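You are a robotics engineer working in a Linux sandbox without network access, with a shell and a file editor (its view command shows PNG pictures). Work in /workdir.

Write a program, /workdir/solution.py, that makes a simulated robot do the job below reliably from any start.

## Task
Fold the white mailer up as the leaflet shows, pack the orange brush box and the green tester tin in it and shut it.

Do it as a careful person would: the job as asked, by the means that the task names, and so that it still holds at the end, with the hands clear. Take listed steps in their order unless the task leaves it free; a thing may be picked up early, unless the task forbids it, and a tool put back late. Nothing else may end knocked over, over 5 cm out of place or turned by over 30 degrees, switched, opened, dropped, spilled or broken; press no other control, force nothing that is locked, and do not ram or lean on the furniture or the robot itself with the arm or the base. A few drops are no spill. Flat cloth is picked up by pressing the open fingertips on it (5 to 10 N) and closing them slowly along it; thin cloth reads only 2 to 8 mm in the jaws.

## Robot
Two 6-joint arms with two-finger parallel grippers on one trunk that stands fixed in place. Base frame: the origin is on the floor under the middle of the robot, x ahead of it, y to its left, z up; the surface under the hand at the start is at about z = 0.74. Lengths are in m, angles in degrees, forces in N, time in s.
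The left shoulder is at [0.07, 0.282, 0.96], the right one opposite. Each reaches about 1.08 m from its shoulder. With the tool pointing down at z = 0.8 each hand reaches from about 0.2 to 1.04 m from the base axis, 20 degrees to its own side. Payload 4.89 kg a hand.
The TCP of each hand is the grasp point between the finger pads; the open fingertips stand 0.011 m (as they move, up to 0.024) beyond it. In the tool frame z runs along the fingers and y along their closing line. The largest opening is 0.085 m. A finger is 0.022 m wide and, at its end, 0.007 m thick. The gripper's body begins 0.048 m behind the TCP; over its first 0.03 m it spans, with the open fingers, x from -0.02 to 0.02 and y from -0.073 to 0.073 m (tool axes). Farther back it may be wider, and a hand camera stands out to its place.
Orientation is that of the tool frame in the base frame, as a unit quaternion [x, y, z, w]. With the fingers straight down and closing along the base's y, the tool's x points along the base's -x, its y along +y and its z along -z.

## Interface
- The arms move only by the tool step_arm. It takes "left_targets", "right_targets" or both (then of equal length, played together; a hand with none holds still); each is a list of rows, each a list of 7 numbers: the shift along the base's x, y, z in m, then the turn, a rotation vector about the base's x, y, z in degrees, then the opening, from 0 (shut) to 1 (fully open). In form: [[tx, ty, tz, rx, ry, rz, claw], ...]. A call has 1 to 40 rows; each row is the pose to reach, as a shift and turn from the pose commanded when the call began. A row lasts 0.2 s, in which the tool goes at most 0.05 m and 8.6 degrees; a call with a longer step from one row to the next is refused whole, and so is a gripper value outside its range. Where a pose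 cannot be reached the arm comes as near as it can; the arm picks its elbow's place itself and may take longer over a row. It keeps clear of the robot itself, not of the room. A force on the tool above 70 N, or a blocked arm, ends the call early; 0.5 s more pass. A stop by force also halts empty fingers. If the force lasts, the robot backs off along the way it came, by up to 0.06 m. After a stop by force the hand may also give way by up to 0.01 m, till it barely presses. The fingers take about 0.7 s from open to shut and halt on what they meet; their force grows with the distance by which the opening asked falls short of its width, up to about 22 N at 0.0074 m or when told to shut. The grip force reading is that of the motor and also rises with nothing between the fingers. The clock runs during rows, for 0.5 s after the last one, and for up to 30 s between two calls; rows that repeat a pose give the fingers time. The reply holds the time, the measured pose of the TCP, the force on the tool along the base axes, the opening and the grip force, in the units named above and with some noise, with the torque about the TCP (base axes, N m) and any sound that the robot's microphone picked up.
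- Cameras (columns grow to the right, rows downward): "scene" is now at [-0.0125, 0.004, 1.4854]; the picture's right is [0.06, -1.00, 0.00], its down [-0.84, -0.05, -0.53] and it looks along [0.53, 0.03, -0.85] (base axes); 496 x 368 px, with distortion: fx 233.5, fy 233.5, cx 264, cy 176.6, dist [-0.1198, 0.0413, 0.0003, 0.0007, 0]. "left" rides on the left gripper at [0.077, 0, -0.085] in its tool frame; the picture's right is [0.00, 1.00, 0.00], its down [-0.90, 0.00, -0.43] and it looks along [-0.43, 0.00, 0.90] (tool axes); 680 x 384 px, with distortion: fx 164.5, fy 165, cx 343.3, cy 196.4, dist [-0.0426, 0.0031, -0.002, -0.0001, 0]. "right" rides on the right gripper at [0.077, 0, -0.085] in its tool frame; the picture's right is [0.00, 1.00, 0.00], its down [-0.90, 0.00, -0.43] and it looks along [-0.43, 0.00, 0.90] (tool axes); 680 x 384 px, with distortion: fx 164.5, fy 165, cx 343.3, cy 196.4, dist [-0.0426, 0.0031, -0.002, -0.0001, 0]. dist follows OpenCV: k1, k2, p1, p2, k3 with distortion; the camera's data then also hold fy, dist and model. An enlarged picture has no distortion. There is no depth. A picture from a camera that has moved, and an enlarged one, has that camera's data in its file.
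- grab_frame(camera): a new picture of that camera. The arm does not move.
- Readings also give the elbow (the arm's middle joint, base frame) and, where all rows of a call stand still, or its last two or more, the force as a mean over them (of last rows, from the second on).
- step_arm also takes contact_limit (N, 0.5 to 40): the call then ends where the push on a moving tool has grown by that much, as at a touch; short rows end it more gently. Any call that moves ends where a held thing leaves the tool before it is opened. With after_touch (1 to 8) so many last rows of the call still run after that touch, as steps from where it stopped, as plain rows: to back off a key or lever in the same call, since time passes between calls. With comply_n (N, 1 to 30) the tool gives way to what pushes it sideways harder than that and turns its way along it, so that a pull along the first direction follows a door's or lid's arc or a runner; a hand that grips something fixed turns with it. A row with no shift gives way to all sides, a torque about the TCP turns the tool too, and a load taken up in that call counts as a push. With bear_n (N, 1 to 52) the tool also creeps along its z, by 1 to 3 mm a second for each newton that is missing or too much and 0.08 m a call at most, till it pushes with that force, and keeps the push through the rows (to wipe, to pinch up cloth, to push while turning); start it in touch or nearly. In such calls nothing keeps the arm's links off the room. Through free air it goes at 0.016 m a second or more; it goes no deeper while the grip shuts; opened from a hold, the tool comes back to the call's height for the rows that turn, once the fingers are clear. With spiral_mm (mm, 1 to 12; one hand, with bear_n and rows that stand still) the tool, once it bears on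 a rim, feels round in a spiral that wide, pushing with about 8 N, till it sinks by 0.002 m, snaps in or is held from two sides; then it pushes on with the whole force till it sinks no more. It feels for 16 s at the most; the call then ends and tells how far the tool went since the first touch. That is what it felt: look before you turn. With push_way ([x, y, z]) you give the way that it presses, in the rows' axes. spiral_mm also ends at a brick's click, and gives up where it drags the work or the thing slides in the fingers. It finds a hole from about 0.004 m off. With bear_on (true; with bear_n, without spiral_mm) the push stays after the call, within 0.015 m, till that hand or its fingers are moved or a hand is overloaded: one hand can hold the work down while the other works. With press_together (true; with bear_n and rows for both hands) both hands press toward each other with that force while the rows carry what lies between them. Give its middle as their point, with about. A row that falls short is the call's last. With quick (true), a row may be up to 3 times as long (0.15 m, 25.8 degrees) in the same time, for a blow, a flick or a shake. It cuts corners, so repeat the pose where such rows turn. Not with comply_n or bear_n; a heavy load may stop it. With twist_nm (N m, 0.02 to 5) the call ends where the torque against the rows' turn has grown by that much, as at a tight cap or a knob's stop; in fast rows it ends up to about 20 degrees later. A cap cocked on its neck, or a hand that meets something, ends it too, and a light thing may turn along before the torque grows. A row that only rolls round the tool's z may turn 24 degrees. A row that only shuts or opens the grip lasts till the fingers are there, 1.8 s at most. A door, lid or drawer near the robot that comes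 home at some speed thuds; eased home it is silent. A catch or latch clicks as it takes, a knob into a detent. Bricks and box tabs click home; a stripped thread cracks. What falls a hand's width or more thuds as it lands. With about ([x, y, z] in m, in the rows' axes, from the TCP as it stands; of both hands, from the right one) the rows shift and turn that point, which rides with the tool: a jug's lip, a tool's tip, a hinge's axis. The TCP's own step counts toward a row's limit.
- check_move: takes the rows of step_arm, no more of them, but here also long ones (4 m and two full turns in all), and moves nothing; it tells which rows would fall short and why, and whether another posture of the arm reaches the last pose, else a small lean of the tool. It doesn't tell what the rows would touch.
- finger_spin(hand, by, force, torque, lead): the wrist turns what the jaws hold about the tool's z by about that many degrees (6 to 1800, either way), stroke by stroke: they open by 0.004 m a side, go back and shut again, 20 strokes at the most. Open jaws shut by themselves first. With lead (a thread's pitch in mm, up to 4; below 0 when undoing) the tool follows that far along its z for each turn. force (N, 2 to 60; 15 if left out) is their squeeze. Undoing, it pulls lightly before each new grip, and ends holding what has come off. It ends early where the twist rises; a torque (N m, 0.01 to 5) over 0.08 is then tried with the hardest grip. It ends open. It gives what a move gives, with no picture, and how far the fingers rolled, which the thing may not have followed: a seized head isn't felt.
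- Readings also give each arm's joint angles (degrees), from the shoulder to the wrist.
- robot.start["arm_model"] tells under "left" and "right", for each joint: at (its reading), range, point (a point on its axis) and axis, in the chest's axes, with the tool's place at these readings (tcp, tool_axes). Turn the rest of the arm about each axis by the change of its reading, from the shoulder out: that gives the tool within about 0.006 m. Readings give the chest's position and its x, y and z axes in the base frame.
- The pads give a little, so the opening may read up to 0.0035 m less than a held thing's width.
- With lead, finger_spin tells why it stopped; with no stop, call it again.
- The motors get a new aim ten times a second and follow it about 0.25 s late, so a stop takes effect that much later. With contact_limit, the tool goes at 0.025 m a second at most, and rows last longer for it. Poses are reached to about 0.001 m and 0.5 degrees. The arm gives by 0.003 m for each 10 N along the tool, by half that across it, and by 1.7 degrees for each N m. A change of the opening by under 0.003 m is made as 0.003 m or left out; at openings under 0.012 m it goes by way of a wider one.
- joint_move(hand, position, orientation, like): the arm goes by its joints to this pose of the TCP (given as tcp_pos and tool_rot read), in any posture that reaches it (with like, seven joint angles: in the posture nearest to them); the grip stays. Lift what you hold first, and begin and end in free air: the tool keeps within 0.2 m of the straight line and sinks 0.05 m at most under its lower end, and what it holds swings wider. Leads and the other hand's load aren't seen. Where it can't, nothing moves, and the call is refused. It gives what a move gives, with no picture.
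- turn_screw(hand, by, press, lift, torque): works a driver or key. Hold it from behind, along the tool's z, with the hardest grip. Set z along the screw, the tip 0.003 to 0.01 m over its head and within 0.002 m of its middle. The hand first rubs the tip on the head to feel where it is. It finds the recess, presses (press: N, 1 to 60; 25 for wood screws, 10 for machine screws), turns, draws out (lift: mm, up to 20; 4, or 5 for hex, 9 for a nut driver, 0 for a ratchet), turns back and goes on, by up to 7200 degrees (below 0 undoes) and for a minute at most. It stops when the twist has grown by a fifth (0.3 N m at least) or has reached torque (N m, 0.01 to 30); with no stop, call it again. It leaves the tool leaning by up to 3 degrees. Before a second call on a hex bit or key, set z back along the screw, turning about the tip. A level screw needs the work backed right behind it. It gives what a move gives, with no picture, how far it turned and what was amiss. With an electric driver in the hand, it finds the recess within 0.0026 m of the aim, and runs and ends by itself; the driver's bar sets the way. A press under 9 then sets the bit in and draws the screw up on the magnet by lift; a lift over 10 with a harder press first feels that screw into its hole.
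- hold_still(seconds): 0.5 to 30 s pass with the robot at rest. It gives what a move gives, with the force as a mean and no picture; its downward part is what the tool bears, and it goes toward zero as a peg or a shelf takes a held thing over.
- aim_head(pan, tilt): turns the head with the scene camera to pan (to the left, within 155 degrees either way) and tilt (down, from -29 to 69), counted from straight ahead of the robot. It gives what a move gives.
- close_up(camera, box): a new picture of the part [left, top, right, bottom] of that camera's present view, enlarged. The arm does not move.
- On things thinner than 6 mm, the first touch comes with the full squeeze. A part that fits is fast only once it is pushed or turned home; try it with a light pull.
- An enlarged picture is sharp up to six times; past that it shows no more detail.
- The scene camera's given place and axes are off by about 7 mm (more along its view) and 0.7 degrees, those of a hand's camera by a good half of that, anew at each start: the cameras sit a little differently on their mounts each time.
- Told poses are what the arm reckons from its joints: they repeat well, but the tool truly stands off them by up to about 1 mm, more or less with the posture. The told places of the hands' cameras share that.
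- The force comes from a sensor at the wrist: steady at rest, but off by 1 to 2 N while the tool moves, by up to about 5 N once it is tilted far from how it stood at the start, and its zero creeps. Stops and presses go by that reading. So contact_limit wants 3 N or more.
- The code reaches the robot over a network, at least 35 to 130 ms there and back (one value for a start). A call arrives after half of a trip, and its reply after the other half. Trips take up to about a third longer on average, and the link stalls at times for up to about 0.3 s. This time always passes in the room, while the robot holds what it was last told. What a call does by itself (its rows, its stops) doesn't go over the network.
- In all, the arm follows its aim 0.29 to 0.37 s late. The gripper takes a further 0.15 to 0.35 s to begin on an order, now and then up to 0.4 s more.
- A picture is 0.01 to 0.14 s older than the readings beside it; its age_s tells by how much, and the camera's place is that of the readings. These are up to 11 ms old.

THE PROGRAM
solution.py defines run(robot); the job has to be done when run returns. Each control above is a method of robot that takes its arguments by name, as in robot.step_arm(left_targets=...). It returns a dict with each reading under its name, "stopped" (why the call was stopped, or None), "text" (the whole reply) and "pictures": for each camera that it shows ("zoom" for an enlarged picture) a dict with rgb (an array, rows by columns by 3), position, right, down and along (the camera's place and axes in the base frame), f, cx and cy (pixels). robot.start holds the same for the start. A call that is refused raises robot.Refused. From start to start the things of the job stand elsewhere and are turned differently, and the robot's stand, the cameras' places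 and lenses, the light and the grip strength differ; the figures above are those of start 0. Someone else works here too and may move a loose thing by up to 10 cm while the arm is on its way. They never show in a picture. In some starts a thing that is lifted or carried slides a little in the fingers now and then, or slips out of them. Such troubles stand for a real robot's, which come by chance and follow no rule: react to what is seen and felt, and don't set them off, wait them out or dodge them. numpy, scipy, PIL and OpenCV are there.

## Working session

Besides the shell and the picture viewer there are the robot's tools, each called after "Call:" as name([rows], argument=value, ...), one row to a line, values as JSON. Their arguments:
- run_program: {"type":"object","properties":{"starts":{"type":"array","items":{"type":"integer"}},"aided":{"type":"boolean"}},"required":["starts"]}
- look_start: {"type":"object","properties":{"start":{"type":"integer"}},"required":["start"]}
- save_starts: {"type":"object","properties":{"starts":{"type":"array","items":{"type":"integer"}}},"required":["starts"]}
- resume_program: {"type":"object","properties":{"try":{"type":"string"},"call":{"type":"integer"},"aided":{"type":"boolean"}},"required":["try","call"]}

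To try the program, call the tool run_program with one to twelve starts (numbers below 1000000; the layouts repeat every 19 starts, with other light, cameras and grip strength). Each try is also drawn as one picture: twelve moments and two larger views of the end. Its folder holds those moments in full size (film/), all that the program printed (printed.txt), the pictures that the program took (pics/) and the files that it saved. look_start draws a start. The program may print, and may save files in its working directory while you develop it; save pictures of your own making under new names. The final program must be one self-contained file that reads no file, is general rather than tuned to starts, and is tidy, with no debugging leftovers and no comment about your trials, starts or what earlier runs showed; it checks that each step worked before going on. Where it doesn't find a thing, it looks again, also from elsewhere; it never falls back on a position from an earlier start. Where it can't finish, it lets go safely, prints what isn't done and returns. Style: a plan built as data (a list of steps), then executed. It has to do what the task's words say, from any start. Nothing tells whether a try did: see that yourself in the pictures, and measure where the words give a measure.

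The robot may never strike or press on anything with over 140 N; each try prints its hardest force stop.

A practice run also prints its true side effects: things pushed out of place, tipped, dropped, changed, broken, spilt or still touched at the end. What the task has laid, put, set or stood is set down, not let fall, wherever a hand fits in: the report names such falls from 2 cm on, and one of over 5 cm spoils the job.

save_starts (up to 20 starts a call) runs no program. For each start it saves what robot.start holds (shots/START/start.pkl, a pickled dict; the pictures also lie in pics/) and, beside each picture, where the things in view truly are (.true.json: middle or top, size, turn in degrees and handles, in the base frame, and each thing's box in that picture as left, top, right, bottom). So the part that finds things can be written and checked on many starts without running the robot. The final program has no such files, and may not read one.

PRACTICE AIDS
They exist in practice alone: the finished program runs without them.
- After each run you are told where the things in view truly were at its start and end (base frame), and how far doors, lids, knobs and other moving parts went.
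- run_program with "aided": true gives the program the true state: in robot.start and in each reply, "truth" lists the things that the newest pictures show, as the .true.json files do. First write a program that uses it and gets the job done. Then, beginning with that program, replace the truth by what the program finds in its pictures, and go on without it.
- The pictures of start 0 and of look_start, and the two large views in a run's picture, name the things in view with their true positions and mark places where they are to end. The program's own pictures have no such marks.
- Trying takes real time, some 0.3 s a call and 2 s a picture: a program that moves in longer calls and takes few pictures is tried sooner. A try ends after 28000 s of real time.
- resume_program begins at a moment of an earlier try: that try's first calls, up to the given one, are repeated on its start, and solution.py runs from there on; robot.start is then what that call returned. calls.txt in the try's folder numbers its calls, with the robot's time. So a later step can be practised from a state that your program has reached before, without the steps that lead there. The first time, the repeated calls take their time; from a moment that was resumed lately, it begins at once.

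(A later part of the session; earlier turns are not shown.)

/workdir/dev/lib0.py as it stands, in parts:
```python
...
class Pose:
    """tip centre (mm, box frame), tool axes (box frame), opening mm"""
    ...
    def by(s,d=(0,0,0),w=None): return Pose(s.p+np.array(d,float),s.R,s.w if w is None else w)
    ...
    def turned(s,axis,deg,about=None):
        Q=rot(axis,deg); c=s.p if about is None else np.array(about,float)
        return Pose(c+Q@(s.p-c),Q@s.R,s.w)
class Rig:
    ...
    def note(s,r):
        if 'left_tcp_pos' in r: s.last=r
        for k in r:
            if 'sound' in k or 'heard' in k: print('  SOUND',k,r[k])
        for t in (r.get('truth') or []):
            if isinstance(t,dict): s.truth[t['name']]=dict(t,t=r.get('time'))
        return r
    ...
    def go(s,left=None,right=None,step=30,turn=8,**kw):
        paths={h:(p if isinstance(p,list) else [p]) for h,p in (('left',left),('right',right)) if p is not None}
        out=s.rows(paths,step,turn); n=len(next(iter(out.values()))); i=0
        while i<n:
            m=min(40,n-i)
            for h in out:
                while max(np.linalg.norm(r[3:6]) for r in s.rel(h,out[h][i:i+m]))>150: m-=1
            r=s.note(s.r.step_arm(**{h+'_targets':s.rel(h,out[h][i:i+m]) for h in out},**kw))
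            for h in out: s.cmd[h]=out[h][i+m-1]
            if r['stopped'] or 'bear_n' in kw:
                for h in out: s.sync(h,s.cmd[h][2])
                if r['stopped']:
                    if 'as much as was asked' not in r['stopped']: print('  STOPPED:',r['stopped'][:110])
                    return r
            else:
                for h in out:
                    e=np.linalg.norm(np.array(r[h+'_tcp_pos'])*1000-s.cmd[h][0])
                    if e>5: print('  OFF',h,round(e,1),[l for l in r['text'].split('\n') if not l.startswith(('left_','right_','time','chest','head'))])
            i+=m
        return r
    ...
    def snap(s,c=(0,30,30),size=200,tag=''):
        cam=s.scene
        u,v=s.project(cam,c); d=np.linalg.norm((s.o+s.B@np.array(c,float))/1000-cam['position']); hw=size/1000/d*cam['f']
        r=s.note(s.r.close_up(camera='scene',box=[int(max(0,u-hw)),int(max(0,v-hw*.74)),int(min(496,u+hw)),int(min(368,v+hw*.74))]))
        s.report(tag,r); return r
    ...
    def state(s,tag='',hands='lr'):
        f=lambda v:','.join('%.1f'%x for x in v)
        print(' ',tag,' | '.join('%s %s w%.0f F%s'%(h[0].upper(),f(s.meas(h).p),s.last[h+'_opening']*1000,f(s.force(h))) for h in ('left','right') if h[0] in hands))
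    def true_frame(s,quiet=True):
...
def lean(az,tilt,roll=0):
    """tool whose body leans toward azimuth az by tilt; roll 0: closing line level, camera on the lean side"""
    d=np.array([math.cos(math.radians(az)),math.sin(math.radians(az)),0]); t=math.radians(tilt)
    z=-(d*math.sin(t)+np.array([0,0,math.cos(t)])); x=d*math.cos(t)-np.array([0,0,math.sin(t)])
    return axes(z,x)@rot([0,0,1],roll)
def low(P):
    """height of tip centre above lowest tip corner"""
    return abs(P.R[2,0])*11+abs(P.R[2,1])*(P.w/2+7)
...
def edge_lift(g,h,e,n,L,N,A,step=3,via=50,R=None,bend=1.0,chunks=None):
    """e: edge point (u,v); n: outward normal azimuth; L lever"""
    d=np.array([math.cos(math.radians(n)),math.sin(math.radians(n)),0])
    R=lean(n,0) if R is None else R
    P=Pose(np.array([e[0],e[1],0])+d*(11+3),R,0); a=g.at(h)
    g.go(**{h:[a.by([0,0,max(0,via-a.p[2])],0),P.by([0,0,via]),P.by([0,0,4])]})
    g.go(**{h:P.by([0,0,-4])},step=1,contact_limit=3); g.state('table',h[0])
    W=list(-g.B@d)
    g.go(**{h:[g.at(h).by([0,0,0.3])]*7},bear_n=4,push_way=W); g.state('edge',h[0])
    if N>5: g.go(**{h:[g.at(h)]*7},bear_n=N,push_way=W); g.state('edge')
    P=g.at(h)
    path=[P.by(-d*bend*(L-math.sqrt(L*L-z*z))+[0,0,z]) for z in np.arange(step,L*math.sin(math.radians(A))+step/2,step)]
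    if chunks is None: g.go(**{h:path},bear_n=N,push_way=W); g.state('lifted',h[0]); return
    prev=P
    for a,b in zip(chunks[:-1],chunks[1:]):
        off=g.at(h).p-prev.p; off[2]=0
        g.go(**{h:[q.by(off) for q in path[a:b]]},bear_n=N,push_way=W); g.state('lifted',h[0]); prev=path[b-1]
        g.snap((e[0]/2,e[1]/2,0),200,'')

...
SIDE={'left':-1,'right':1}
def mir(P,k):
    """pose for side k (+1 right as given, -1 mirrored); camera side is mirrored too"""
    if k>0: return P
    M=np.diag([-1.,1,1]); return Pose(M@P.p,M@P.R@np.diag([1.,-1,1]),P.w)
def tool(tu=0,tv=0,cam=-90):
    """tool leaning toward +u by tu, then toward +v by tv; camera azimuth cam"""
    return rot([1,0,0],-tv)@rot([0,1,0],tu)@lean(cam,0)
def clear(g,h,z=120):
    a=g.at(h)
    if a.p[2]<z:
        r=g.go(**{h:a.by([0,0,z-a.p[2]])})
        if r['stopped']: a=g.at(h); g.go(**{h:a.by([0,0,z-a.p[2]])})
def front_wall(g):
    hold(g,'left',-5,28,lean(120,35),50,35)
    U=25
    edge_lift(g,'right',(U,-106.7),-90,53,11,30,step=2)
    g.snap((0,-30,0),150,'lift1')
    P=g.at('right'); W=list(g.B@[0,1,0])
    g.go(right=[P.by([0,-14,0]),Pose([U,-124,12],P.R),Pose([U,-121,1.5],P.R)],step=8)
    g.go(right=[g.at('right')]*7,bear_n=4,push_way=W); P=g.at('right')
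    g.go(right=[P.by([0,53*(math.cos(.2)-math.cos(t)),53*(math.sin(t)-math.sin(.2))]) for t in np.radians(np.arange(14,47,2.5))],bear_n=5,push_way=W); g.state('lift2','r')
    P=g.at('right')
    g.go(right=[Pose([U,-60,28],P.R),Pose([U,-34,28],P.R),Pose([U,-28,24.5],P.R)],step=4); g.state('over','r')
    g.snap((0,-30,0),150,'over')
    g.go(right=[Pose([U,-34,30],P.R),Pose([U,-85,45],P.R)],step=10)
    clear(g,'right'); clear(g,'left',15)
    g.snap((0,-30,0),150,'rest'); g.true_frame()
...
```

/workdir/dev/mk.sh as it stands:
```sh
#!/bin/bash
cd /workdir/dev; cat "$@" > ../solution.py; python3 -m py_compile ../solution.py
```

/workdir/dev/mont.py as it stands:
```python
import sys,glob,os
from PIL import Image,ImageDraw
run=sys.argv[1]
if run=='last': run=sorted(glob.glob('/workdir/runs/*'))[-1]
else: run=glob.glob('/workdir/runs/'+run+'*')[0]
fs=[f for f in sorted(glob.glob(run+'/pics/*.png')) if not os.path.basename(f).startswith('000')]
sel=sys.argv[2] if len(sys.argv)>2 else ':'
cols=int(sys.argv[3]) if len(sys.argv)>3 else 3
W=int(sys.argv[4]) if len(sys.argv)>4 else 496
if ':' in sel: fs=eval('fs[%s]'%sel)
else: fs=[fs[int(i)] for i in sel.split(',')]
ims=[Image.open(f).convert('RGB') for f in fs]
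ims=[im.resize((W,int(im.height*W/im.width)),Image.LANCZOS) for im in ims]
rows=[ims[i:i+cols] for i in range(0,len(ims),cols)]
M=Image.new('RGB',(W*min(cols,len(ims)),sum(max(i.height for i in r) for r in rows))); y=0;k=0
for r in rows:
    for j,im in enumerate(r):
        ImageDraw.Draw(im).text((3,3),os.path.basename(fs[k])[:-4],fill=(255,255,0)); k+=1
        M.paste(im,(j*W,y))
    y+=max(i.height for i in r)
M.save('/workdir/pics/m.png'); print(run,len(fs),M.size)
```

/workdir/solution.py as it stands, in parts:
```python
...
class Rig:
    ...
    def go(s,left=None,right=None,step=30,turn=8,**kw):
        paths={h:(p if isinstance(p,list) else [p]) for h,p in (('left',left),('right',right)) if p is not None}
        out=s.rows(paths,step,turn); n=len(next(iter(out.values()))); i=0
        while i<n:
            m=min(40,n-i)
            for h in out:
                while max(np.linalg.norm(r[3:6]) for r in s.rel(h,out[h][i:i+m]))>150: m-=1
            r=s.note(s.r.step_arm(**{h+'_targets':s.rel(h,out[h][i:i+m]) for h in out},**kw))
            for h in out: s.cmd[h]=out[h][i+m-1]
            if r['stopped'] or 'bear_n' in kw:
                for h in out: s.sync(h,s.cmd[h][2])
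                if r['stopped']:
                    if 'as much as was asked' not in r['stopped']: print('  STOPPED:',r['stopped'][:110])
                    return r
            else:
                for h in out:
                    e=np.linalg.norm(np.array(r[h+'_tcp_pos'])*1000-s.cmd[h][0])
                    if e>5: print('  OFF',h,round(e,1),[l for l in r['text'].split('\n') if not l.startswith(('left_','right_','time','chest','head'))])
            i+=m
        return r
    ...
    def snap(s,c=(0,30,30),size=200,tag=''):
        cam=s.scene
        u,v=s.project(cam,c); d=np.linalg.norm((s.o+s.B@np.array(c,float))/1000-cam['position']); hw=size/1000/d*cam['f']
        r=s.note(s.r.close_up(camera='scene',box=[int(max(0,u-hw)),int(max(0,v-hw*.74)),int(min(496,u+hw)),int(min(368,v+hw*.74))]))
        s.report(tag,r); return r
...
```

View /workdir/pics/m.png

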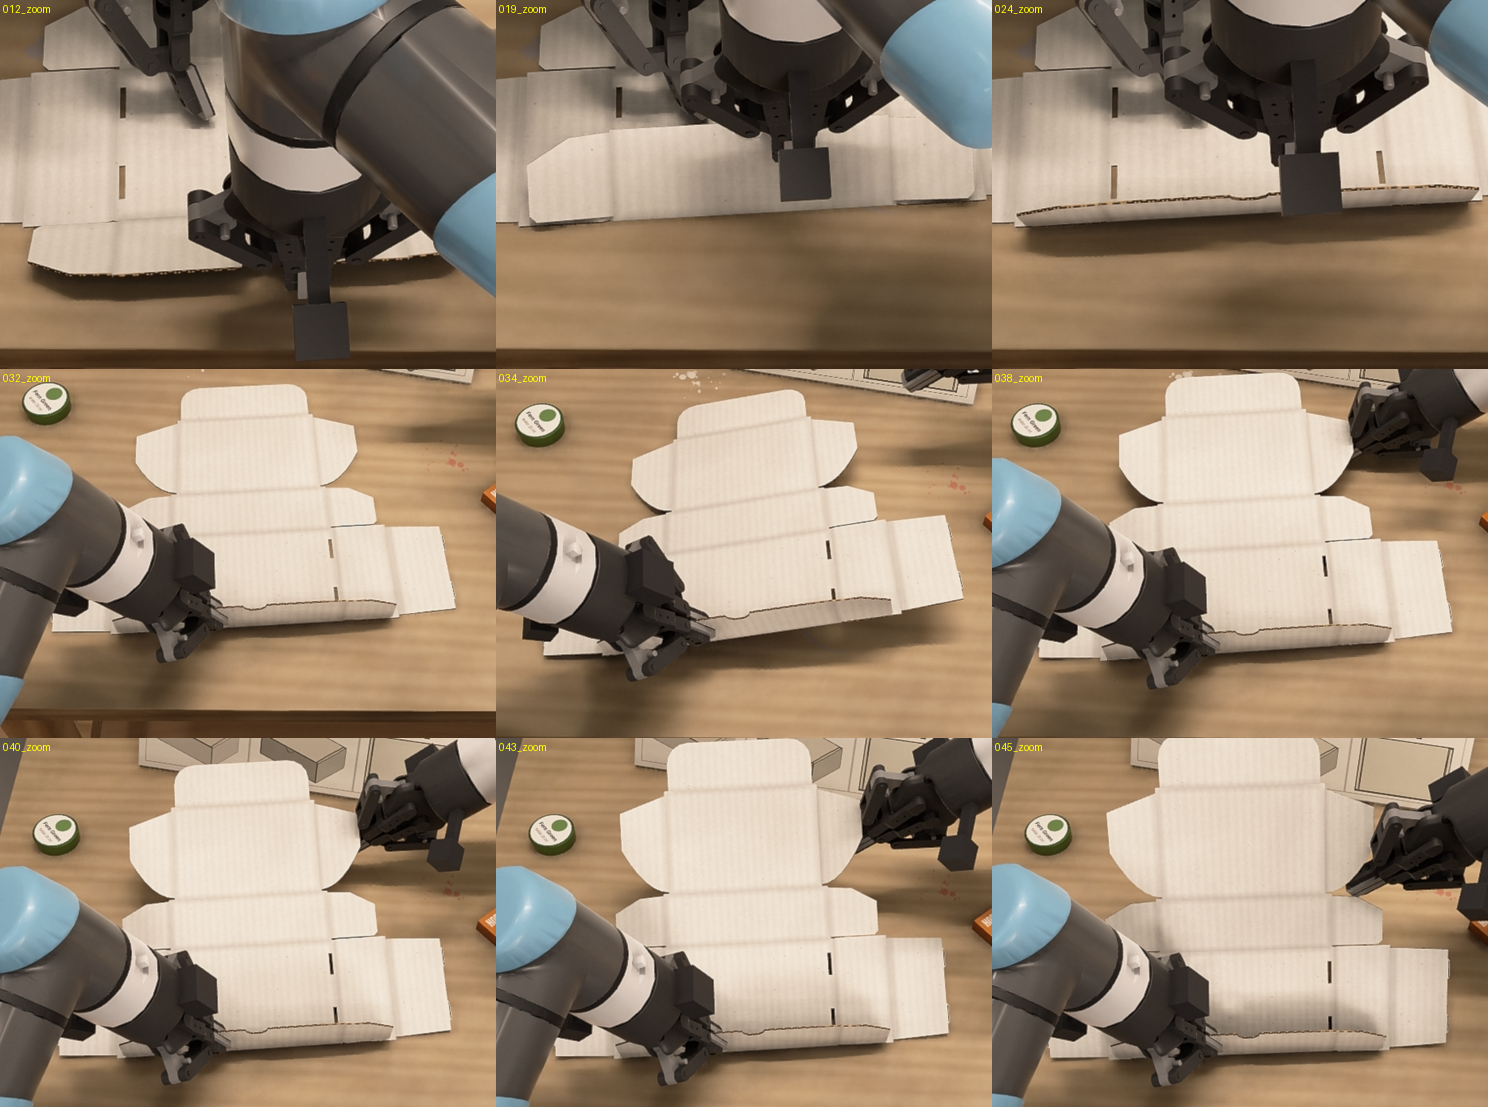

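```bash
cd /workdir/dev; python3 - <<'E'
s=open('lib0.py').read()
i=s.index('def front_wall(g):')
open('lib1.py','w').write(s[:i])
E
cat > st1.py <<'E'
def leave(g,h,d):
    """move by d; repeat if the call was cut short"""
    T=g.at(h).by(d)
    for _ in range(3):
        if not g.go(**{h:T})['stopped']: break
def press(g,h,u,v,R,w,F,via=70,z0=3):
    H=Pose([u,v,0],R,w); H=H.by([0,0,1.7+low(H)]); a=g.at(h)
    g.go(**{h:[a.by([0,0,max(0,via-a.p[2])]),H.by([0,0,max(via,a.p[2])]),H.by([0,0,25])]})
    g.go(**{h:H.by([0,0,z0])},step=8)
    g.go(**{h:[g.at(h)]*8},bear_n=F,bear_on=True,push_way=[0,0,-1])
def front_wall(g):
    press(g,'left',-5,28,lean(120,35),50,35)
    U=25
    edge_lift(g,'right',(U,-106.7),-90,53,11,30,step=2)
    P=g.at('right'); W=list(g.B@[0,1,0])
    g.go(right=[P.by([0,-14,0]),Pose([U,-124,12],P.R),Pose([U,-121,1.5],P.R)],step=8)
    g.go(right=[g.at('right')]*7,bear_n=4,push_way=W); P=g.at('right')
    g.go(right=[P.by([0,53*(math.cos(.2)-math.cos(t)),53*(math.sin(t)-math.sin(.2))]) for t in np.radians(np.arange(14,47,2.5))],bear_n=5,push_way=W)
    P=g.at('right')
    g.go(right=[Pose([U,-60,28],P.R),Pose([U,-34,28],P.R),Pose([U,-24.3,19.6],P.R)],step=4); g.state('over','r')
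    g.snap((0,-30,0),150,'over')
    g.go(right=[Pose([U,-34,30],P.R),Pose([U,-85,45],P.R)],step=10)
    clear(g,'right'); leave(g,'left',[0,0,15])
    g.snap((0,-30,0),150,'rest'); g.true_frame()
def wall_grip(h,ang=90,u=35,w=0,tu=25):
    P=Pose([u,-53.5,22],tool(tu,0,0),w).turned([1,0,0],90-ang,[0,-53.5,0.8])
    return mir(P,SIDE[h])
def grip_front(g,h,ang=85):
    P=wall_grip(h,ang,w=30)
    clear(g,h,110); g.go(**{h:[P.by([0,0,90]),P]},step=20)
    g.go(**{h:[P.by(w=0)]*4}); g.state('grip',h[0])
def ungrip(g,h,z=90):
    g.go(**{h:[g.at(h).by(w=30)]*3}); leave(g,h,[0,0,z-g.at(h).p[2]])
WEDGE=tool(50,0,-90)
def back_wall(g):
    g.go(right=Pose([165,172,120],WEDGE))
    grip_front(g,'left'); P=g.at('left')
    Q=P.turned([0,1,0],-10,[-197,0,0])
    g.go(left=Q,step=4,turn=2)
    g.go(right=[Pose([150,172,30],WEDGE),Pose([140,172,8.5],WEDGE),Pose([100,172,8.5],WEDGE)],step=10)
    g.go(left=P,step=4,turn=2)
    ungrip(g,'left'); g.snap((0,60,0),250,'let go')
    press(g,'left',-20,-8,tool(0,-12,-90),70,20,via=90); g.snap((0,60,0),250,'pressed')
    def at(a):
        t=math.radians(a); r=118; n=np.array([-math.sin(t),math.cos(t)]); off=12+2*math.cos(t)
        return Pose([np.interp(a,[15,45],[100,88]),53.5+r*math.cos(t)-n[0]*off,r*math.sin(t)-n[1]*off],WEDGE)
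    for A in ((15,30,45),(60,75,90,100)):
        g.go(right=[at(a) for a in A],step=8); g.state('a','r'); g.snap((0,60,60),250,'%d'%A[-1])
    g.go(right=[at(a) for a in (80,60,40,30)],step=15)
    leave(g,'left',[0,0,70]); g.snap((0,60,60),250,'rest'); g.true_frame()
    press(g,'left',-170,0,lean(180,30),60,25,via=90)
    for A in ((45,60,80,100,120,135),(145,),(150,)):
        g.go(right=[at(a) for a in A],step=8); g.state('a','r'); g.snap((0,0,60),250,'%d'%A[-1])
    g.go(right=[at(a) for a in (135,120,100,80,65)],step=15); g.go(right=g.at('right').by([70,0,0]))
    leave(g,'left',[0,0,70]); g.snap((0,30,60),250,'rest'); g.true_frame()
E
cat > e.py <<'E'
def run(robot):
    g=Rig(robot); g.true_frame()
    front_wall(g); back_wall(g)
E
./mk.sh lib1.py st1.py e.py
```

```text
(no output)
```

Call:
run_program(starts=[1], aided=true)

```text
start 1: the program ran to its end; ended at 110 s after 54 calls; force stops 0; side effects: none; picture: runs/017_start1/film.png
truly, at the start (base frame, m): white mailer middle [0.422, 0.033, 0.741], turned -86.0 degrees; orange brush box middle [0.543, -0.263, 0.748], turned -52.0 degrees; white mailer inside top [0.426, 0.033, 0.742], turned -86.0 degrees; green tester tin middle [0.65, 0.277, 0.748], turned -140.0 degrees; grey outer cup middle [0.575, -0.385, 0.772], turned -90.0 degrees; mailer leaflet middle [0.825, -0.032, 0.873], turned -102.0 degrees; light switch rocker middle [0.986, 0.5, 1.193], turned to 7.0 degrees (shut -7.0, open 7.0); white cup liner middle [0.485, -0.38, 0.769], turned -90.0 degrees; white mailer right lid wing middle [0.59, -0.054, 0.741], turned to 0.0 degrees (shut 90.0, open 0.0); black cup collar middle [0.625, -0.48, 0.748], turned 90.0 degrees; white mailer right back ear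 middle [0.508, -0.069, 0.741], turned to 0.0 degrees (shut 90.0, open 0.0); white mailer right inner wall middle [0.433, -0.138, 0.741], turned to 0.0 degrees (shut 90.0, open 0.0); white mailer right wall top middle [0.431, -0.109, 0.741], turned to 0.0 degrees (shut 90.0, open 0.0); white mailer tuck flap middle [0.658, 0.048, 0.741], turned to -0.0 degrees (shut 90.0, open 0.0); spray gun leaflet middle [0.794, -0.59, 0.873], turned -90.0 degrees; white mailer right outer wall middle [0.429, -0.08, 0.741], turned to -0.0 degrees (shut 90.0, open 0.0)
truly, at the end (base frame, m): white mailer middle [0.423, 0.048, 0.741], turned -84.0 degrees; orange brush box middle [0.543, -0.263, 0.748], turned -52.0 degrees; white mailer inside top [0.427, 0.049, 0.742], turned -84.0 degrees; green tester tin middle [0.65, 0.277, 0.748], turned -140.0 degrees; white mailer left inner wall middle [0.404, 0.219, 0.741], turned to 0.2 degrees (shut 90.0, open 0.0); white mailer left wall top middle [0.407, 0.19, 0.741], turned to -0.2 degrees (shut 90.0, open 0.0); white mailer left outer wall middle [0.41, 0.161, 0.741], turned to -0.0 degrees (shut 90.0, open 0.0); white mailer left front ear middle [0.349, 0.148, 0.765], turned to -8.1 degrees (shut 90.0, open 0.0); white mailer right back ear middle [0.513, -0.049, 0.741], turned to 0.0 degrees (shut 90.0, open 0.0); white mailer left back ear middle [0.489, 0.163, 0.741], turned to 0.1 degrees (shut 90.0, open 0.0); white mailer right lid wing middle [0.594, -0.03, 0.746], turned to 12.8 degrees (shut 90.0, open 0.0); white mailer right inner wall middle [0.441, -0.122, 0.741], turned to -0.0 degrees (shut 90.0, open 0.0); white mailer right wall top middle [0.438, -0.093, 0.741], turned to -0.0 degrees (shut 90.0, open 0.0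); white mailer right outer wall middle [0.435, -0.064, 0.741], turned to 0.1 degrees (shut 90.0, open 0.0); white mailer front wall middle [0.363, 0.042, 0.767], turned to 76.0 degrees (shut 90.0, open 0.0); white mailer left lid wing middle [0.573, 0.163, 0.742], turned to 1.3 degrees (shut 90.0, open 0.0)
truly, parts that move: light switch rocker turns from -7 (shut) to 7 (open) degrees: 7 at the start, 7 to 7 on the way, 7 at the end; white mailer right lid wing turns from 90 (shut) to 0 (open) degrees: 0 at the start, 0 to 12.8 on the way, 12.8 at the end; white mailer right back ear turns from 90 (shut) to 0 (open) degrees: 0 at the start, 0 to 0 on the way, 0 at the end; white mailer right inner wall turns from 90 (shut) to 0 (open) degrees: 0 at the start, 0 to 0 on the way, -0 at the end; white mailer right wall top turns from 90 (shut) to 0 (open) degrees: 0 at the start, 0 to 0 on the way, -0 at the end; white mailer tuck flap turns from 90 (shut) to 0 (open) degrees: -0 at the start, -0 to -0 on the way, -0 at the end; white mailer right outer wall turns from 90 (shut) to 0 (open) degrees: -0 at the start, -0.2 to 0.1 on the way, 0.1 at the end; white mailer back wall turns from 90 (shut) to 0 (open) degrees: -0 at the start, -0 to 7.6 on the way, 0.2 at the end
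  table R 25.1,-120.9,-0.2 w0 F0.7,0.2,0.3
  edge R 25.1,-117.5,-0.3 w0 F1.8,-3.8,0.7
  edge L -4.5,29.9,7.5 w52 F-3.6,-2.1,34.8 | R 25.6,-116.4,-0.4 w0 F1.7,-11.7,2.5
  lifted R 25.7,-109.8,25.5 w0 F1.1,-9.6,1.3
  over R 24.5,-26.1,22.6 w0 F-0.0,-10.1,6.4
[over] BOX -0,2,1 yaw -86 tilt 0; front 150; Rfront ear -24; Lfront ear -24
  STOPPED: stopped in row 1 (left hand): the held thing left the tool; the commanded pose is now the measured one
[rest] BOX -0,2,1 yaw -86 tilt 0; front 76; Lfront ear -10; Rfront ear -10
  grip L -35.2,-55.2,22.0 w2 F-1.3,0.3,1.4
[let go] BOX -13,-0,8 yaw -85 tilt 6; Rwing 2; front 76; Lfront ear -8; back 2; Rfront ear -10
[pressed] BOX -15,-1,1 yaw -84 tilt 0; Rwing 11; front 76; back 8; Lfront ear -8; Rfront ear -9; lid 4
  a R 87.9,147.2,75.4 w0 F1.6,-1.8,-2.4
[45] BOX -15,-1,1 yaw -84 tilt 0; front 76; Rwing 13; Lfront ear -8; Rfront ear -9
  a R 88.2,45.1,119.6 w0 F1.7,-1.4,-1.9
[100] BOX -15,-1,1 yaw -84 tilt 0; front 76; Lfront ear -8; Rfront ear -9
  STOPPED: stopped in row 3 (left hand): the held thing left the tool; the commanded pose is now the measured one
[rest] BOX -15,-0,1 yaw -84 tilt 0; Rwing 13; front 76; Lfront ear -8; Rfront ear -9
  a R 87.8,-22.1,92.0 w0 F1.1,-1.6,-2.1
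[135] BOX 0,0,1 yaw -84 tilt 0; Rfront ear -9; Lfront ear -8; front 76
  a R 88.0,-36.4,77.0 w0 F1.4,-1.9,-2.2
[145] BOX 0,0,1 yaw -84 tilt 0; Rfront ear -9; Lfront ear -8; front 76
  a R 87.9,-43.2,69.0 w0 F1.7,-1.4,-2.2
[150] BOX 0,0,1 yaw -84 tilt 0; Rfront ear -9; Lfront ear -8; front 76
  STOPPED: stopped in row 3 (left hand): the held thing left the tool; the commanded pose is now the measured one
[rest] BOX 0,0,1 yaw -84 tilt 0; Lfront ear -8; Rwing 13; front 76
```

```bash
cd /workdir/dev; python3 mont.py last 0:6 3 496
```

```text
/workdir/runs/017_start1 6 (1488, 738)
```

View /workdir/pics/m.png

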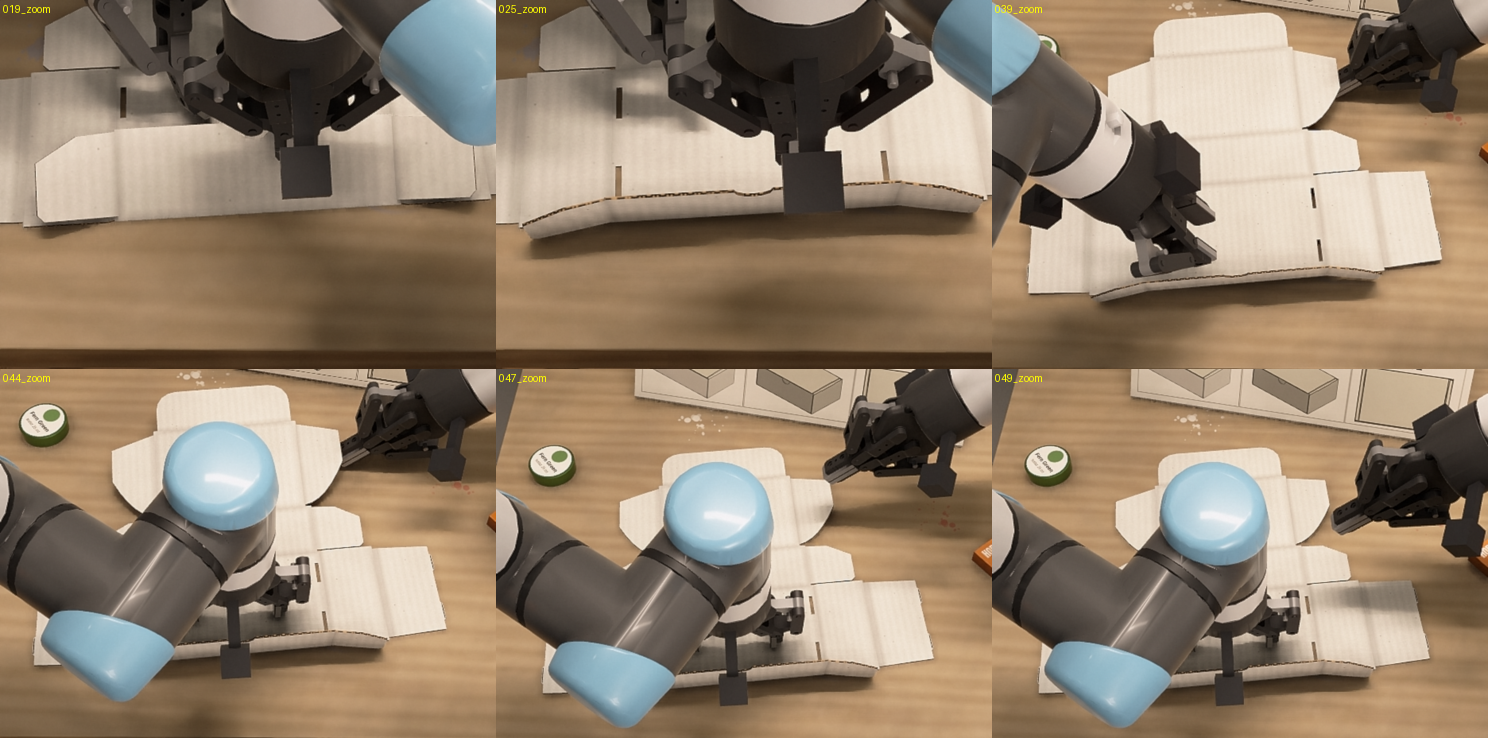

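```bash
cd /workdir/runs; for r in 012 011; do echo == $r; cut -c1-170 $r*/printed.txt | tail -n 30; done; sed -n '/^def run/,$p' 012*/solution.py; cat 012*/calls.txt | tr '\n' ';' | sed 's/step_arm/S/g;s/close_up/C/g'
```

```text
== 012
frame [385.  31. 741.] -80.0
  free R -24.7,-119.2,25.0 w0 F0.6,0.6,-0.4
[free] BOX [0. 0. 1.] yaw -80 tilt 0; front wall 41
  A90 R -24.5,-66.6,24.8 w0 F0.0,-1.0,-0.1
[A90] BOX [0. 0. 1.] yaw -80 tilt 0; front wall 89
[rest] BOX [0. 0. 1.] yaw -80 tilt 0; front wall 47
  A105 R -24.8,-54.9,44.4 w0 F0.4,-1.5,-0.6
[A105] BOX [ 0.2  1.  11. ] yaw -80 tilt 4; Linner wall 2; Lwall top 2; front wall 106; Louter wall -1
[rest] BOX [0.2 1.  1. ] yaw -80 tilt 0; front wall 57
  A120 R -24.9,-43.5,40.3 w0 F0.2,-1.0,0.4
[A120] BOX [0.2 1.  1. ] yaw -80 tilt 0; front wall 118
[rest] BOX [0.2 1.  1. ] yaw -80 tilt 0; front wall 65
  A135 R -24.9,-34.6,33.3 w0 F-0.1,-0.5,1.6
[A135] BOX [0.2 1.  1. ] yaw -80 tilt 0; front wall 133
[rest] BOX [0.2 1.  1. ] yaw -80 tilt 0; front wall 74
  A150 R -24.7,-27.5,24.7 w0 F2.1,-3.0,4.9
[A150] BOX [0.2 1.  1. ] yaw -80 tilt 0; front wall 148; Lfront ear -12; Rfront ear -12
[rest] BOX [0.2 1.  1. ] yaw -80 tilt 0; front wall 82; Lfront ear -1; Rfront ear -1
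[rest+20] BOX [0.2 1.  1. ] yaw -80 tilt 0; front wall 82; Lfront ear -1; Rfront ear -1
== 011
frame [381.  28. 741.] -84.0
  below L -29.6,-1.4,6.7 w72 F-2.2,2.8,21.0 | R 30.5,-125.2,-12.2 w0 F0.2,0.4,-0.3
  edge R 30.4,-116.9,-12.8 w0 F-0.2,-2.6,0.0
  a5 R 30.7,-116.7,-7.9 w0 F0.2,-1.9,-1.1
[a5] BOX [0. 0. 1.] yaw -84 tilt 0; front wall 5
  a15 R 30.2,-115.8,0.7 w0 F-0.2,-2.3,-2.1
[a15] BOX [0. 0. 1.] yaw -84 tilt 0; front wall 14
  a30 R 30.5,-111.5,13.5 w0 F-0.1,-3.2,-1.2
[a30] BOX [0. 0. 1.] yaw -84 tilt 0; front wall 27
  a45 R 30.4,-104.6,25.6 w0 F-0.2,-2.0,-1.4
[a45] BOX [0. 0. 1.] yaw -84 tilt 0; front wall 41
  v-85 R 29.8,-84.6,25.0 w0 F0.5,-1.8,-0.1
[v-85] BOX [0. 0. 1.] yaw -84 tilt 0; front wall 66
  v-75 R 30.3,-76.5,25.9 w0 F0.3,-8.9,2.9
[v-75] BOX [0.1 1.  1. ] yaw -84 tilt 0; front wall 73
  v-66 R 31.5,-68.3,24.8 w0 F2.8,-10.3,-0.4
[v-66] BOX [-2.6  4.3  1. ] yaw -80 tilt 0; front wall 76
  v-75 R 30.1,-74.2,25.1 w0 F0.7,-0.6,-1.0
[v-75] BOX [-2.6  4.3  1. ] yaw -80 tilt 0; front wall 70
  v-85 R 30.5,-84.5,25.0 w0 F0.8,-0.6,-0.1
[v-85] BOX [-2.6  4.3  1. ] yaw -80 tilt 0; front wall 59
  v-100 R 29.6,-99.1,25.3 w0 F0.2,0.5,-0.3
[v-100] BOX [-2.6  4.3  1. ] yaw -80 tilt 0; front wall 41
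  v-125 R 30.0,-123.9,25.3 w0 F1.1,0.7,-0.4
[v-125] BOX [-2.6  4.3  1. ] yaw -80 tilt 0; front wall 41
def run(robot):
    g=Rig(robot); g.true_frame()
    RL=axes([0.3,0,-1],[-1,0,0])
    H=Pose([-170,0,4],RL,70)
    g.go(left=[g.at('left').by([0,0,10]),g.at('left').by([0,0,70]),H.by([0,0,70]),H.by([0,0,3])])
    g.go(left=[g.at('left')]*8,bear_n=30,bear_on=True,push_way=[0,0,-1])
    D=axes([0,0,-1],[0,-1,0])
    U=-25
    def ang(tag):
        r=g.note(robot.hold_still(seconds=0.6)); g.state(tag,'r'); g.snap((0,-50,0),150,tag)
    def at(a,r=45):
        t=math.radians(a)
        if a<=90: return Pose([U,-53.5-53*math.cos(t)-12,25],D)
        return Pose([U,-53.5-r*math.cos(t)-12,r*math.sin(t)+1],D)
    g.go(right=[at(0)]); ang('free')
    for A in (90,105,120,135,150):
        g.go(right=[at(a) for a in range(60,A+1,15)],step=5); ang('A%d'%A)
        g.go(right=[at(a) for a in range(A,59,-15)]+[at(30)],step=8); g.snap((0,-50,0),150,'rest')
    g.note(robot.hold_still(seconds=20)); g.snap((0,-50,0),150,'rest+20')
1 4.9 s S;2 6.8 s S;3 9.1 s S;4 10.5 s S;5 12.8 s S;6 14.5 s S;7 14.6 s C;8 17.3 s S;9 17.4 s C;10 18.4 s S;11 18.5 s C;12 19.4 s S;13 20.6 s S;14 22.1 s S;15 25.0 s S;16 26.4 s S;17 26.5 s C;18 26.6 s grab_frame;19 28.1 s S;20 30.4 s S;21 32.9 s S;22 33.0 s C;23 34.2 s S;24 36.5 s S;25 39.0 s S;26 39.1 s C;27 41.2 s S;28 43.5 s S;29 43.6 s grab_frame;30 45.1 s S;31 47.0 s S;32 48.3 s S;33 49.4 s hold_still;34 49.5 s C;35 51.2 s S;36 52.4 s hold_still;37 52.5 s C;38 54.8 s S;39 56.0 s hold_still;40 56.0 s C;41 58.3 s S;42 59.5 s hold_still;43 59.6 s C;44 61.7 s S;45 62.9 s hold_still;46 62.9 s C;47 64.4 s S;48 65.6 s hold_still;49 65.7 s C;50 67.0 s S;51 68.2 s hold_still;52 68.2 s C;53 69.5 s S;54 70.7 s hold_still;55 70.8 s C;56 72.3 s S;57 73.5 s hold_still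;58 73.5 s C;59 75.3 s S;60 76.5 s hold_still;61 76.5 s C;62 79.0 s S;63 80.2 s hold_still;64 80.3 s C;65 80.4 s grab_frame;66 83.3 s S;67 85.5 s S;68 86.6 s S;69 87.8 s hold_still;70 87.9 s C;71 91.0 s S;72 92.2 s hold_still;73 92.3 s C;74 94.5 s S;75 94.6 s C;76 98.3 s S;77 99.5 s hold_still;78 99.6 s C;79 102.5 s S;80 102.6 s C;81 106.9 s S;82 108.0 s hold_still;83 108.1 s C;84 111.4 s S;85 111.5 s C;86 116.4 s S;87 117.6 s hold_still;88 117.7 s C;89 121.3 s S;90 121.4 s C;91 126.9 s S;92 128.1 s hold_still;93 128.2 s C;94 132.3 s S;95 132.3 s C;96 152.9 s hold_still;97 153.0 s C;
```

```bash
cd /workdir/dev; cat > calls.sh <<'E'
#!/bin/bash
d=$(ls -d /workdir/runs/$1* | tail -1); echo $d; grep -v step_arm $d/calls.txt | awk '{printf "%s(%s) ",$1,substr($4,1,1)}'; echo; tail -1 $d/calls.txt
E
chmod +x calls.sh; ./calls.sh 017
cat > e.py <<'E'
def run(robot):
    g=Rig(robot); g.true_frame()
    press(g,'left',-170,0,lean(180,30),60,25,via=90)
    U=25; R=lean(-90,0)
    g.go(right=[Pose([U,-100,100],R),Pose([U,-85,28],R)])
    for dwell in (0,0,0,3,10,25):
        g.go(right=[Pose([U,-60,28],R),Pose([U,-34,28],R),Pose([U,-28,24.5],R)],step=8)
        if dwell: g.note(robot.hold_still(seconds=dwell))
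        g.snap((0,-30,0),150,'over %d'%dwell); g.state('','r')
        g.go(right=[Pose([U,-34,30],R),Pose([U,-85,28],R)],step=10)
        g.snap((0,-30,0),150,'rest')
E
./mk.sh lib1.py st1.py e.py
```

```text
/workdir/runs/017_start1
13(c) 18(c) 28(c) 32(c) 34(c) 36(c) 40(c) 45(c) 47(c) 49(c) 54(c) 
54 110.2 s close_up
```

Call:
resume_program(try="017_start1", call=18, aided=true)

```text
start 1: the program ran to its end; ended at 121 s after 32 calls; force stops 0; side effects: mailer left inner is still touched; picture: runs/018_start1/film.png
truly, at the start (base frame, m): white mailer middle [0.422, 0.033, 0.741], turned -86.0 degrees; orange brush box middle [0.543, -0.263, 0.748], turned -52.0 degrees; white mailer inside top [0.426, 0.033, 0.742], turned -86.0 degrees; green tester tin middle [0.65, 0.277, 0.748], turned -140.0 degrees; grey outer cup middle [0.575, -0.385, 0.772], turned -90.0 degrees; mailer leaflet middle [0.825, -0.032, 0.873], turned -102.0 degrees; light switch rocker middle [0.986, 0.5, 1.193], turned to 7.0 degrees (shut -7.0, open 7.0); white cup liner middle [0.485, -0.38, 0.769], turned -90.0 degrees; white mailer right lid wing middle [0.59, -0.054, 0.741], turned to 0.0 degrees (shut 90.0, open 0.0); black cup collar middle [0.625, -0.48, 0.748], turned 90.0 degrees; white mailer right back ear middle [0.508, -0.069, 0.741], turned to 0.0 degrees (shut 90.0, open 0.0); white mailer right inner wall middle [0.433, -0.138, 0.741], turned to 0.0 degrees (shut 90.0, open 0.0); white mailer right wall top middle [0.431, -0.109, 0.741], turned to 0.0 degrees (shut 90.0, open 0.0); white mailer tuck flap middle [0.658, 0.048, 0.741], turned to -0.0 degrees (shut 90.0, open 0.0); spray gun leaflet middle [0.794, -0.59, 0.873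], turned -90.0 degrees; white mailer right outer wall middle [0.429, -0.08, 0.741], turned to -0.0 degrees (shut 90.0, open 0.0)
truly, at the end (base frame, m): white mailer middle [0.426, 0.033, 0.741], turned -85.0 degrees; orange brush box middle [0.543, -0.263, 0.748], turned -52.0 degrees; white mailer inside top [0.43, 0.033, 0.742], turned -85.0 degrees; green tester tin middle [0.65, 0.277, 0.748], turned -140.0 degrees; white mailer left inner wall middle [0.412, 0.204, 0.741], turned to 0.6 degrees (shut 90.0, open 0.0); white mailer left wall top middle [0.415, 0.175, 0.741], turned to -0.5 degrees (shut 90.0, open 0.0); white mailer front wall middle [0.37, 0.029, 0.768], turned to 84.7 degrees (shut 90.0, open 0.0); white mailer left outer wall middle [0.417, 0.146, 0.741], turned to -0.0 degrees (shut 90.0, open 0.0); white mailer right front ear middle [0.375, -0.078, 0.766], turned to -9.8 degrees (shut 90.0, open 0.0); white mailer left front ear middle [0.358, 0.134, 0.766], turned to -9.8 degrees (shut 90.0, open 0.0); white mailer left back ear middle [0.496, 0.146, 0.741], turned to 0.0 degrees (shut 90.0, open 0.0); white mailer right outer wall middle [0.435, -0.08, 0.741], turned to 0.0 degrees (shut 90.0, open 0.0); white mailer right wall top middle [0.437, -0.109, 0.741], turned to -0.0 degrees (shut 90.0, open 0.0); white mailer back wall middle [0.506, 0.039, 0.741], turned to -0.0 degrees (shut 90.0, open 0.0); white mailer right inner wall middle [0.439, -0.138, 0.741], turned to -0.0 degrees (shut 90.0, open 0.0); white mailer left lid wing middle [0.579, 0.143, 0.741], turned to 0.0 degrees (shut 90.0, open 0.0)
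truly, parts that move: light switch rocker turns from -7 (shut) to 7 (open) degrees: 7 at the start, 7 to 7 on the way, 7 at the end; white mailer right lid wing turns from 90 (shut) to 0 (open) degrees: 0 at the start, 0 to 0 on the way, -0 at the end; white mailer right back ear turns from 90 (shut) to 0 (open) degrees: 0 at the start, 0 to 0 on the way, 0 at the end; white mailer right inner wall turns from 90 (shut) to 0 (open) degrees: 0 at the start, 0 to 0 on the way, -0 at the end; white mailer right wall top turns from 90 (shut) to 0 (open) degrees: 0 at the start, 0 to 0 on the way, -0 at the end; white mailer tuck flap turns from 90 (shut) to 0 (open) degrees: -0 at the start, -0 to -0 on the way, -0 at the end; white mailer right outer wall turns from 90 (shut) to 0 (open) degrees: -0 at the start, -0 to -0 on the way, 0 at the end; white mailer back wall turns from 90 (shut) to 0 (open) degrees: -0 at the start, -0 to 0.1 on the way, -0 at the end
[over 0] BOX -0,1,1 yaw -86 tilt 0; front 146; Lfront ear -11; Rfront ear -11
   R 25.4,-29.2,25.4 w0 F1.1,-2.6,1.6
[rest] BOX -0,1,1 yaw -86 tilt 0; front 79; Rfront ear -10; Lfront ear -10
[over 0] BOX -0,1,1 yaw -86 tilt 0; front 146; Lfront ear -11; Rfront ear -11
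   R 25.3,-29.1,25.6 w0 F0.5,-2.2,1.1
[rest] BOX -0,1,1 yaw -86 tilt 0; front 80; Rfront ear -10; Lfront ear -10
[over 0] BOX -0,1,1 yaw -86 tilt 0; front 146; Lfront ear -11; Rfront ear -11
   R 25.3,-29.5,24.9 w0 F0.7,-2.2,1.5
[rest] BOX -0,1,1 yaw -86 tilt 0; front 81; Rfront ear -10; Lfront ear -10
[over 3] BOX -0,1,1 yaw -86 tilt 0; front 146; Lfront ear -13; Rfront ear -13
   R 25.5,-29.2,24.9 w0 F0.3,-0.9,2.3
[rest] BOX -0,1,1 yaw -86 tilt 0; front 84; Rfront ear -10; Lfront ear -10
[over 10] BOX -0,2,1 yaw -86 tilt 0; front 145; Lfront ear -13; Rfront ear -13
   R 25.3,-28.9,25.2 w0 F0.4,-1.3,1.4
[rest] BOX -0,2,1 yaw -86 tilt 0; front 85; Rfront ear -10; Lfront ear -10
[over 25] BOX -0,2,1 yaw -85 tilt 0; front 145; Lfront ear -12; Rfront ear -12
   R 25.0,-29.2,25.0 w0 F0.7,-1.1,2.0
[rest] BOX -0,2,1 yaw -85 tilt 0; front 85; Rfront ear -10; Lfront ear -10
```

```bash
cd /workdir/dev; python3 - <<'E'
s=open('st1.py').read()
s=s.replace("Pose([U,-24.3,19.6],P.R)],step=4); g.state('over','r')","Pose([U,-27.5,24],P.R)],step=4); g.r.hold_still(seconds=10)")
s=s[:s.index('WEDGE=')]
s+='''WEDGE=lean(0,65)
def back_wall(g):
    V=225
    g.go(right=Pose([125,V,120],WEDGE))
    grip_front(g,'left'); P=g.at('left')
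    Q=P.turned([0,1,0],-14,[-197,0,0])
    g.go(left=Q,step=4,turn=2)
    g.go(right=[Pose([140,V+10,40],WEDGE),Pose([130,V+10,12],WEDGE),Pose([45,V,12],WEDGE)],step=10); g.snap((0,60,0),250,'under')
    g.go(left=P,step=4,turn=2)
    ungrip(g,'left'); g.snap((0,60,0),250,'let go')
    press(g,'left',-20,-8,tool(0,-12,-90),70,20,via=90); g.snap((0,60,0),250,'pressed')
    def at(a):
        t=math.radians(a); r=170; n=np.array([-math.sin(t),math.cos(t)]); off=abs(n[1])*10+abs(n[0])*7.5+max(0,n[1])*13
        return Pose([45,53.5+r*math.cos(t)-n[0]*off,r*math.sin(t)-n[1]*off],WEDGE)
    for A in ((15,30,45),(60,75,90,100)):
        g.go(right=[at(a) for a in A],step=8); g.state('a','r'); g.snap((0,60,60),250,'%d'%A[-1])
    g.go(right=[at(a) for a in (80,60,40,30)],step=15)
    leave(g,'left',[0,0,70]); g.snap((0,60,60),250,'rest'); g.true_frame()
    press(g,'left',-170,0,lean(180,30),60,25,via=90)
    for A in ((45,60,80,100,120,135),(145,),(150,)):
        g.go(right=[at(a) for a in A],step=8); g.state('a','r'); g.snap((0,0,60),250,'%d'%A[-1])
    g.r.hold_still(seconds=10)
    g.go(right=[at(a) for a in (135,120,100,80,65)],step=15); g.go(right=g.at('right').by([120,0,0]))
    leave(g,'left',[0,0,70]); g.snap((0,30,60),250,'rest'); g.true_frame()
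'''
open('st1.py','w').write(s)
E
cat > e.py <<'E'
def run(robot):
    g=Rig(robot); g.true_frame()
    front_wall(g); back_wall(g)
E
sed -i "s/; g.state('table',h\[0\])//; s/; g.state('edge',h\[0\])//; s/; g.state('edge')//" lib1.py
sed -i "s/if 'as much as was asked' not in r\['stopped'\]:/if 'as much as was asked' not in r['stopped'] and 'held thing' not in r['stopped']:/" lib1.py
./mk.sh lib1.py st1.py e.py
```

```text
(no output)
```

Call:
run_program(starts=[1], aided=true)

```text
start 1: the program ran to its end; ended at 141 s after 58 calls; force stops 1, the hardest at 70 N; side effects: none; picture: runs/019_start1/film.png
truly, at the start (base frame, m): white mailer middle [0.422, 0.033, 0.741], turned -86.0 degrees; orange brush box middle [0.543, -0.263, 0.748], turned -52.0 degrees; white mailer inside top [0.426, 0.033, 0.742], turned -86.0 degrees; green tester tin middle [0.65, 0.277, 0.748], turned -140.0 degrees; grey outer cup middle [0.575, -0.385, 0.772], turned -90.0 degrees; mailer leaflet middle [0.825, -0.032, 0.873], turned -102.0 degrees; light switch rocker middle [0.986, 0.5, 1.193], turned to 7.0 degrees (shut -7.0, open 7.0); white cup liner middle [0.485, -0.38, 0.769], turned -90.0 degrees; white mailer right lid wing middle [0.59, -0.054, 0.741], turned to 0.0 degrees (shut 90.0, open 0.0); black cup collar middle [0.625, -0.48, 0.748], turned 90.0 degrees; white mailer right back ear middle [0.508, -0.069, 0.741], turned to 0.0 degrees (shut 90.0, open 0.0); white mailer right inner wall middle [0.433, -0.138, 0.741], turned to 0.0 degrees (shut 90.0, open 0.0); white mailer right wall top middle [0.431, -0.109, 0.741], turned to 0.0 degrees (shut 90.0, open 0.0); white mailer tuck flap middle [0.658, 0.048, 0.741], turned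 to -0.0 degrees (shut 90.0, open 0.0); spray gun leaflet middle [0.794, -0.59, 0.873], turned -90.0 degrees; white mailer right outer wall middle [0.429, -0.08, 0.741], turned to -0.0 degrees (shut 90.0, open 0.0)
truly, at the end (base frame, m): white mailer middle [0.425, 0.033, 0.741], turned -86.0 degrees; orange brush box middle [0.543, -0.263, 0.748], turned -52.0 degrees; white mailer inside top [0.429, 0.033, 0.742], turned -86.0 degrees; green tester tin middle [0.65, 0.277, 0.748], turned -140.0 degrees; white mailer left inner wall middle [0.413, 0.204, 0.741], turned to 0.2 degrees (shut 90.0, open 0.0); white mailer left wall top middle [0.415, 0.175, 0.741], turned to -0.2 degrees (shut 90.0, open 0.0); white mailer left outer wall middle [0.417, 0.146, 0.741], turned to -0.0 degrees (shut 90.0, open 0.0); white mailer left front ear middle [0.359, 0.135, 0.766], turned to -4.9 degrees (shut 90.0, open 0.0); white mailer left back ear middle [0.496, 0.145, 0.741], turned to 0.6 degrees (shut 90.0, open 0.0); white mailer right lid wing middle [0.593, -0.053, 0.741], turned to -0.0 degrees (shut 90.0, open 0.0); white mailer right back ear middle [0.511, -0.068, 0.741], turned to 0.1 degrees (shut 90.0, open 0.0); white mailer front wall middle [0.369, 0.029, 0.768], turned to 84.5 degrees (shut 90.0, open 0.0); white mailer left lid wing middle [0.579, 0.142, 0.742], turned to 1.3 degrees (shut 90.0, open 0.0); white mailer right inner wall middle [0.437, -0.138, 0.741], turned to -0.0 degrees (shut 90.0, open 0.0); white mailer right wall top middle [0.435, -0.109, 0.741], turned to -0.0 degrees (shut 90.0, open 0.0); white mailer back wall middle [0.505, 0.039, 0.741], turned to -0.0 degrees (shut 90.0, open 0.0)
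truly, parts that move: light switch rocker turns from -7 (shut) to 7 (open) degrees: 7 at the start, 7 to 7 on the way, 7 at the end; white mailer right lid wing turns from 90 (shut) to 0 (open) degrees: 0 at the start, 0 to 0 on the way, -0 at the end; white mailer right back ear turns from 90 (shut) to 0 (open) degrees: 0 at the start, 0 to 0.1 on the way, 0.1 at the end; white mailer right inner wall turns from 90 (shut) to 0 (open) degrees: 0 at the start, 0 to 0 on the way, -0 at the end; white mailer right wall top turns from 90 (shut) to 0 (open) degrees: 0 at the start, 0 to 0 on the way, -0 at the end; white mailer tuck flap turns from 90 (shut) to 0 (open) degrees: -0 at the start, -0 to -0 on the way, -0 at the end; white mailer right outer wall turns from 90 (shut) to 0 (open) degrees: -0 at the start, -0 to 0.1 on the way, 0.1 at the end; white mailer back wall turns from 90 (shut) to 0 (open) degrees: -0 at the start, -0 to 0.2 on the way, -0 at the end
  lifted R 25.8,-109.6,24.9 w0 F1.4,-7.7,1.3
[over] BOX -0,3,1 yaw -86 tilt 0; front 145; Rfront ear -17; Lfront ear -17
[rest] BOX -0,3,1 yaw -86 tilt 0; front 86; Lfront ear -5; Rfront ear -5
  grip L -34.6,-55.7,21.0 w2 F-1.5,0.3,1.2
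  STOPPED: stopped in row 15 (right hand): the force on the tool passed its limit at 70 N (the readings are from after th
[under] BOX -5,-0,45 yaw -86 tilt 15; front 80; Lfront ear -5; Louter 3; Rfront ear -5
[let go] BOX -0,0,1 yaw -86 tilt 0; front 84; Lfront ear -5; Rfront ear -5
[pressed] BOX -0,0,1 yaw -86 tilt 0; front 84; Lfront ear -5; Rfront ear -5
  a R 45.2,188.4,106.3 w0 F1.4,-2.1,-3.4
[45] BOX -0,0,1 yaw -86 tilt 0; front 84; Lfront ear -5; Rfront ear -5
  a R 44.8,32.3,170.6 w0 F1.6,-2.1,-3.4
[100] BOX -0,0,1 yaw -86 tilt 0; front 84; Lfront ear -5; Rfront ear -5
[rest] BOX -0,0,1 yaw -86 tilt 0; front 84; Lfront ear -5; Rfront ear -5
  a R 44.6,-58.9,131.1 w0 F1.2,-1.8,-2.9
[135] BOX -0,0,1 yaw -86 tilt 0; Lfront ear -5; Rfront ear -5; front 84
  a R 45.2,-79.1,109.8 w0 F1.2,-2.1,-3.0
[145] BOX -0,0,1 yaw -86 tilt 0; Lfront ear -5; Rfront ear -5; front 84
  a R 45.1,-87.7,97.7 w0 F1.2,-2.4,-2.5
[150] BOX -0,0,1 yaw -86 tilt 0; Lfront ear -5; Rfront ear -5; front 84
[rest] BOX -0,0,1 yaw -86 tilt 0; Lfront ear -5; front 84
```

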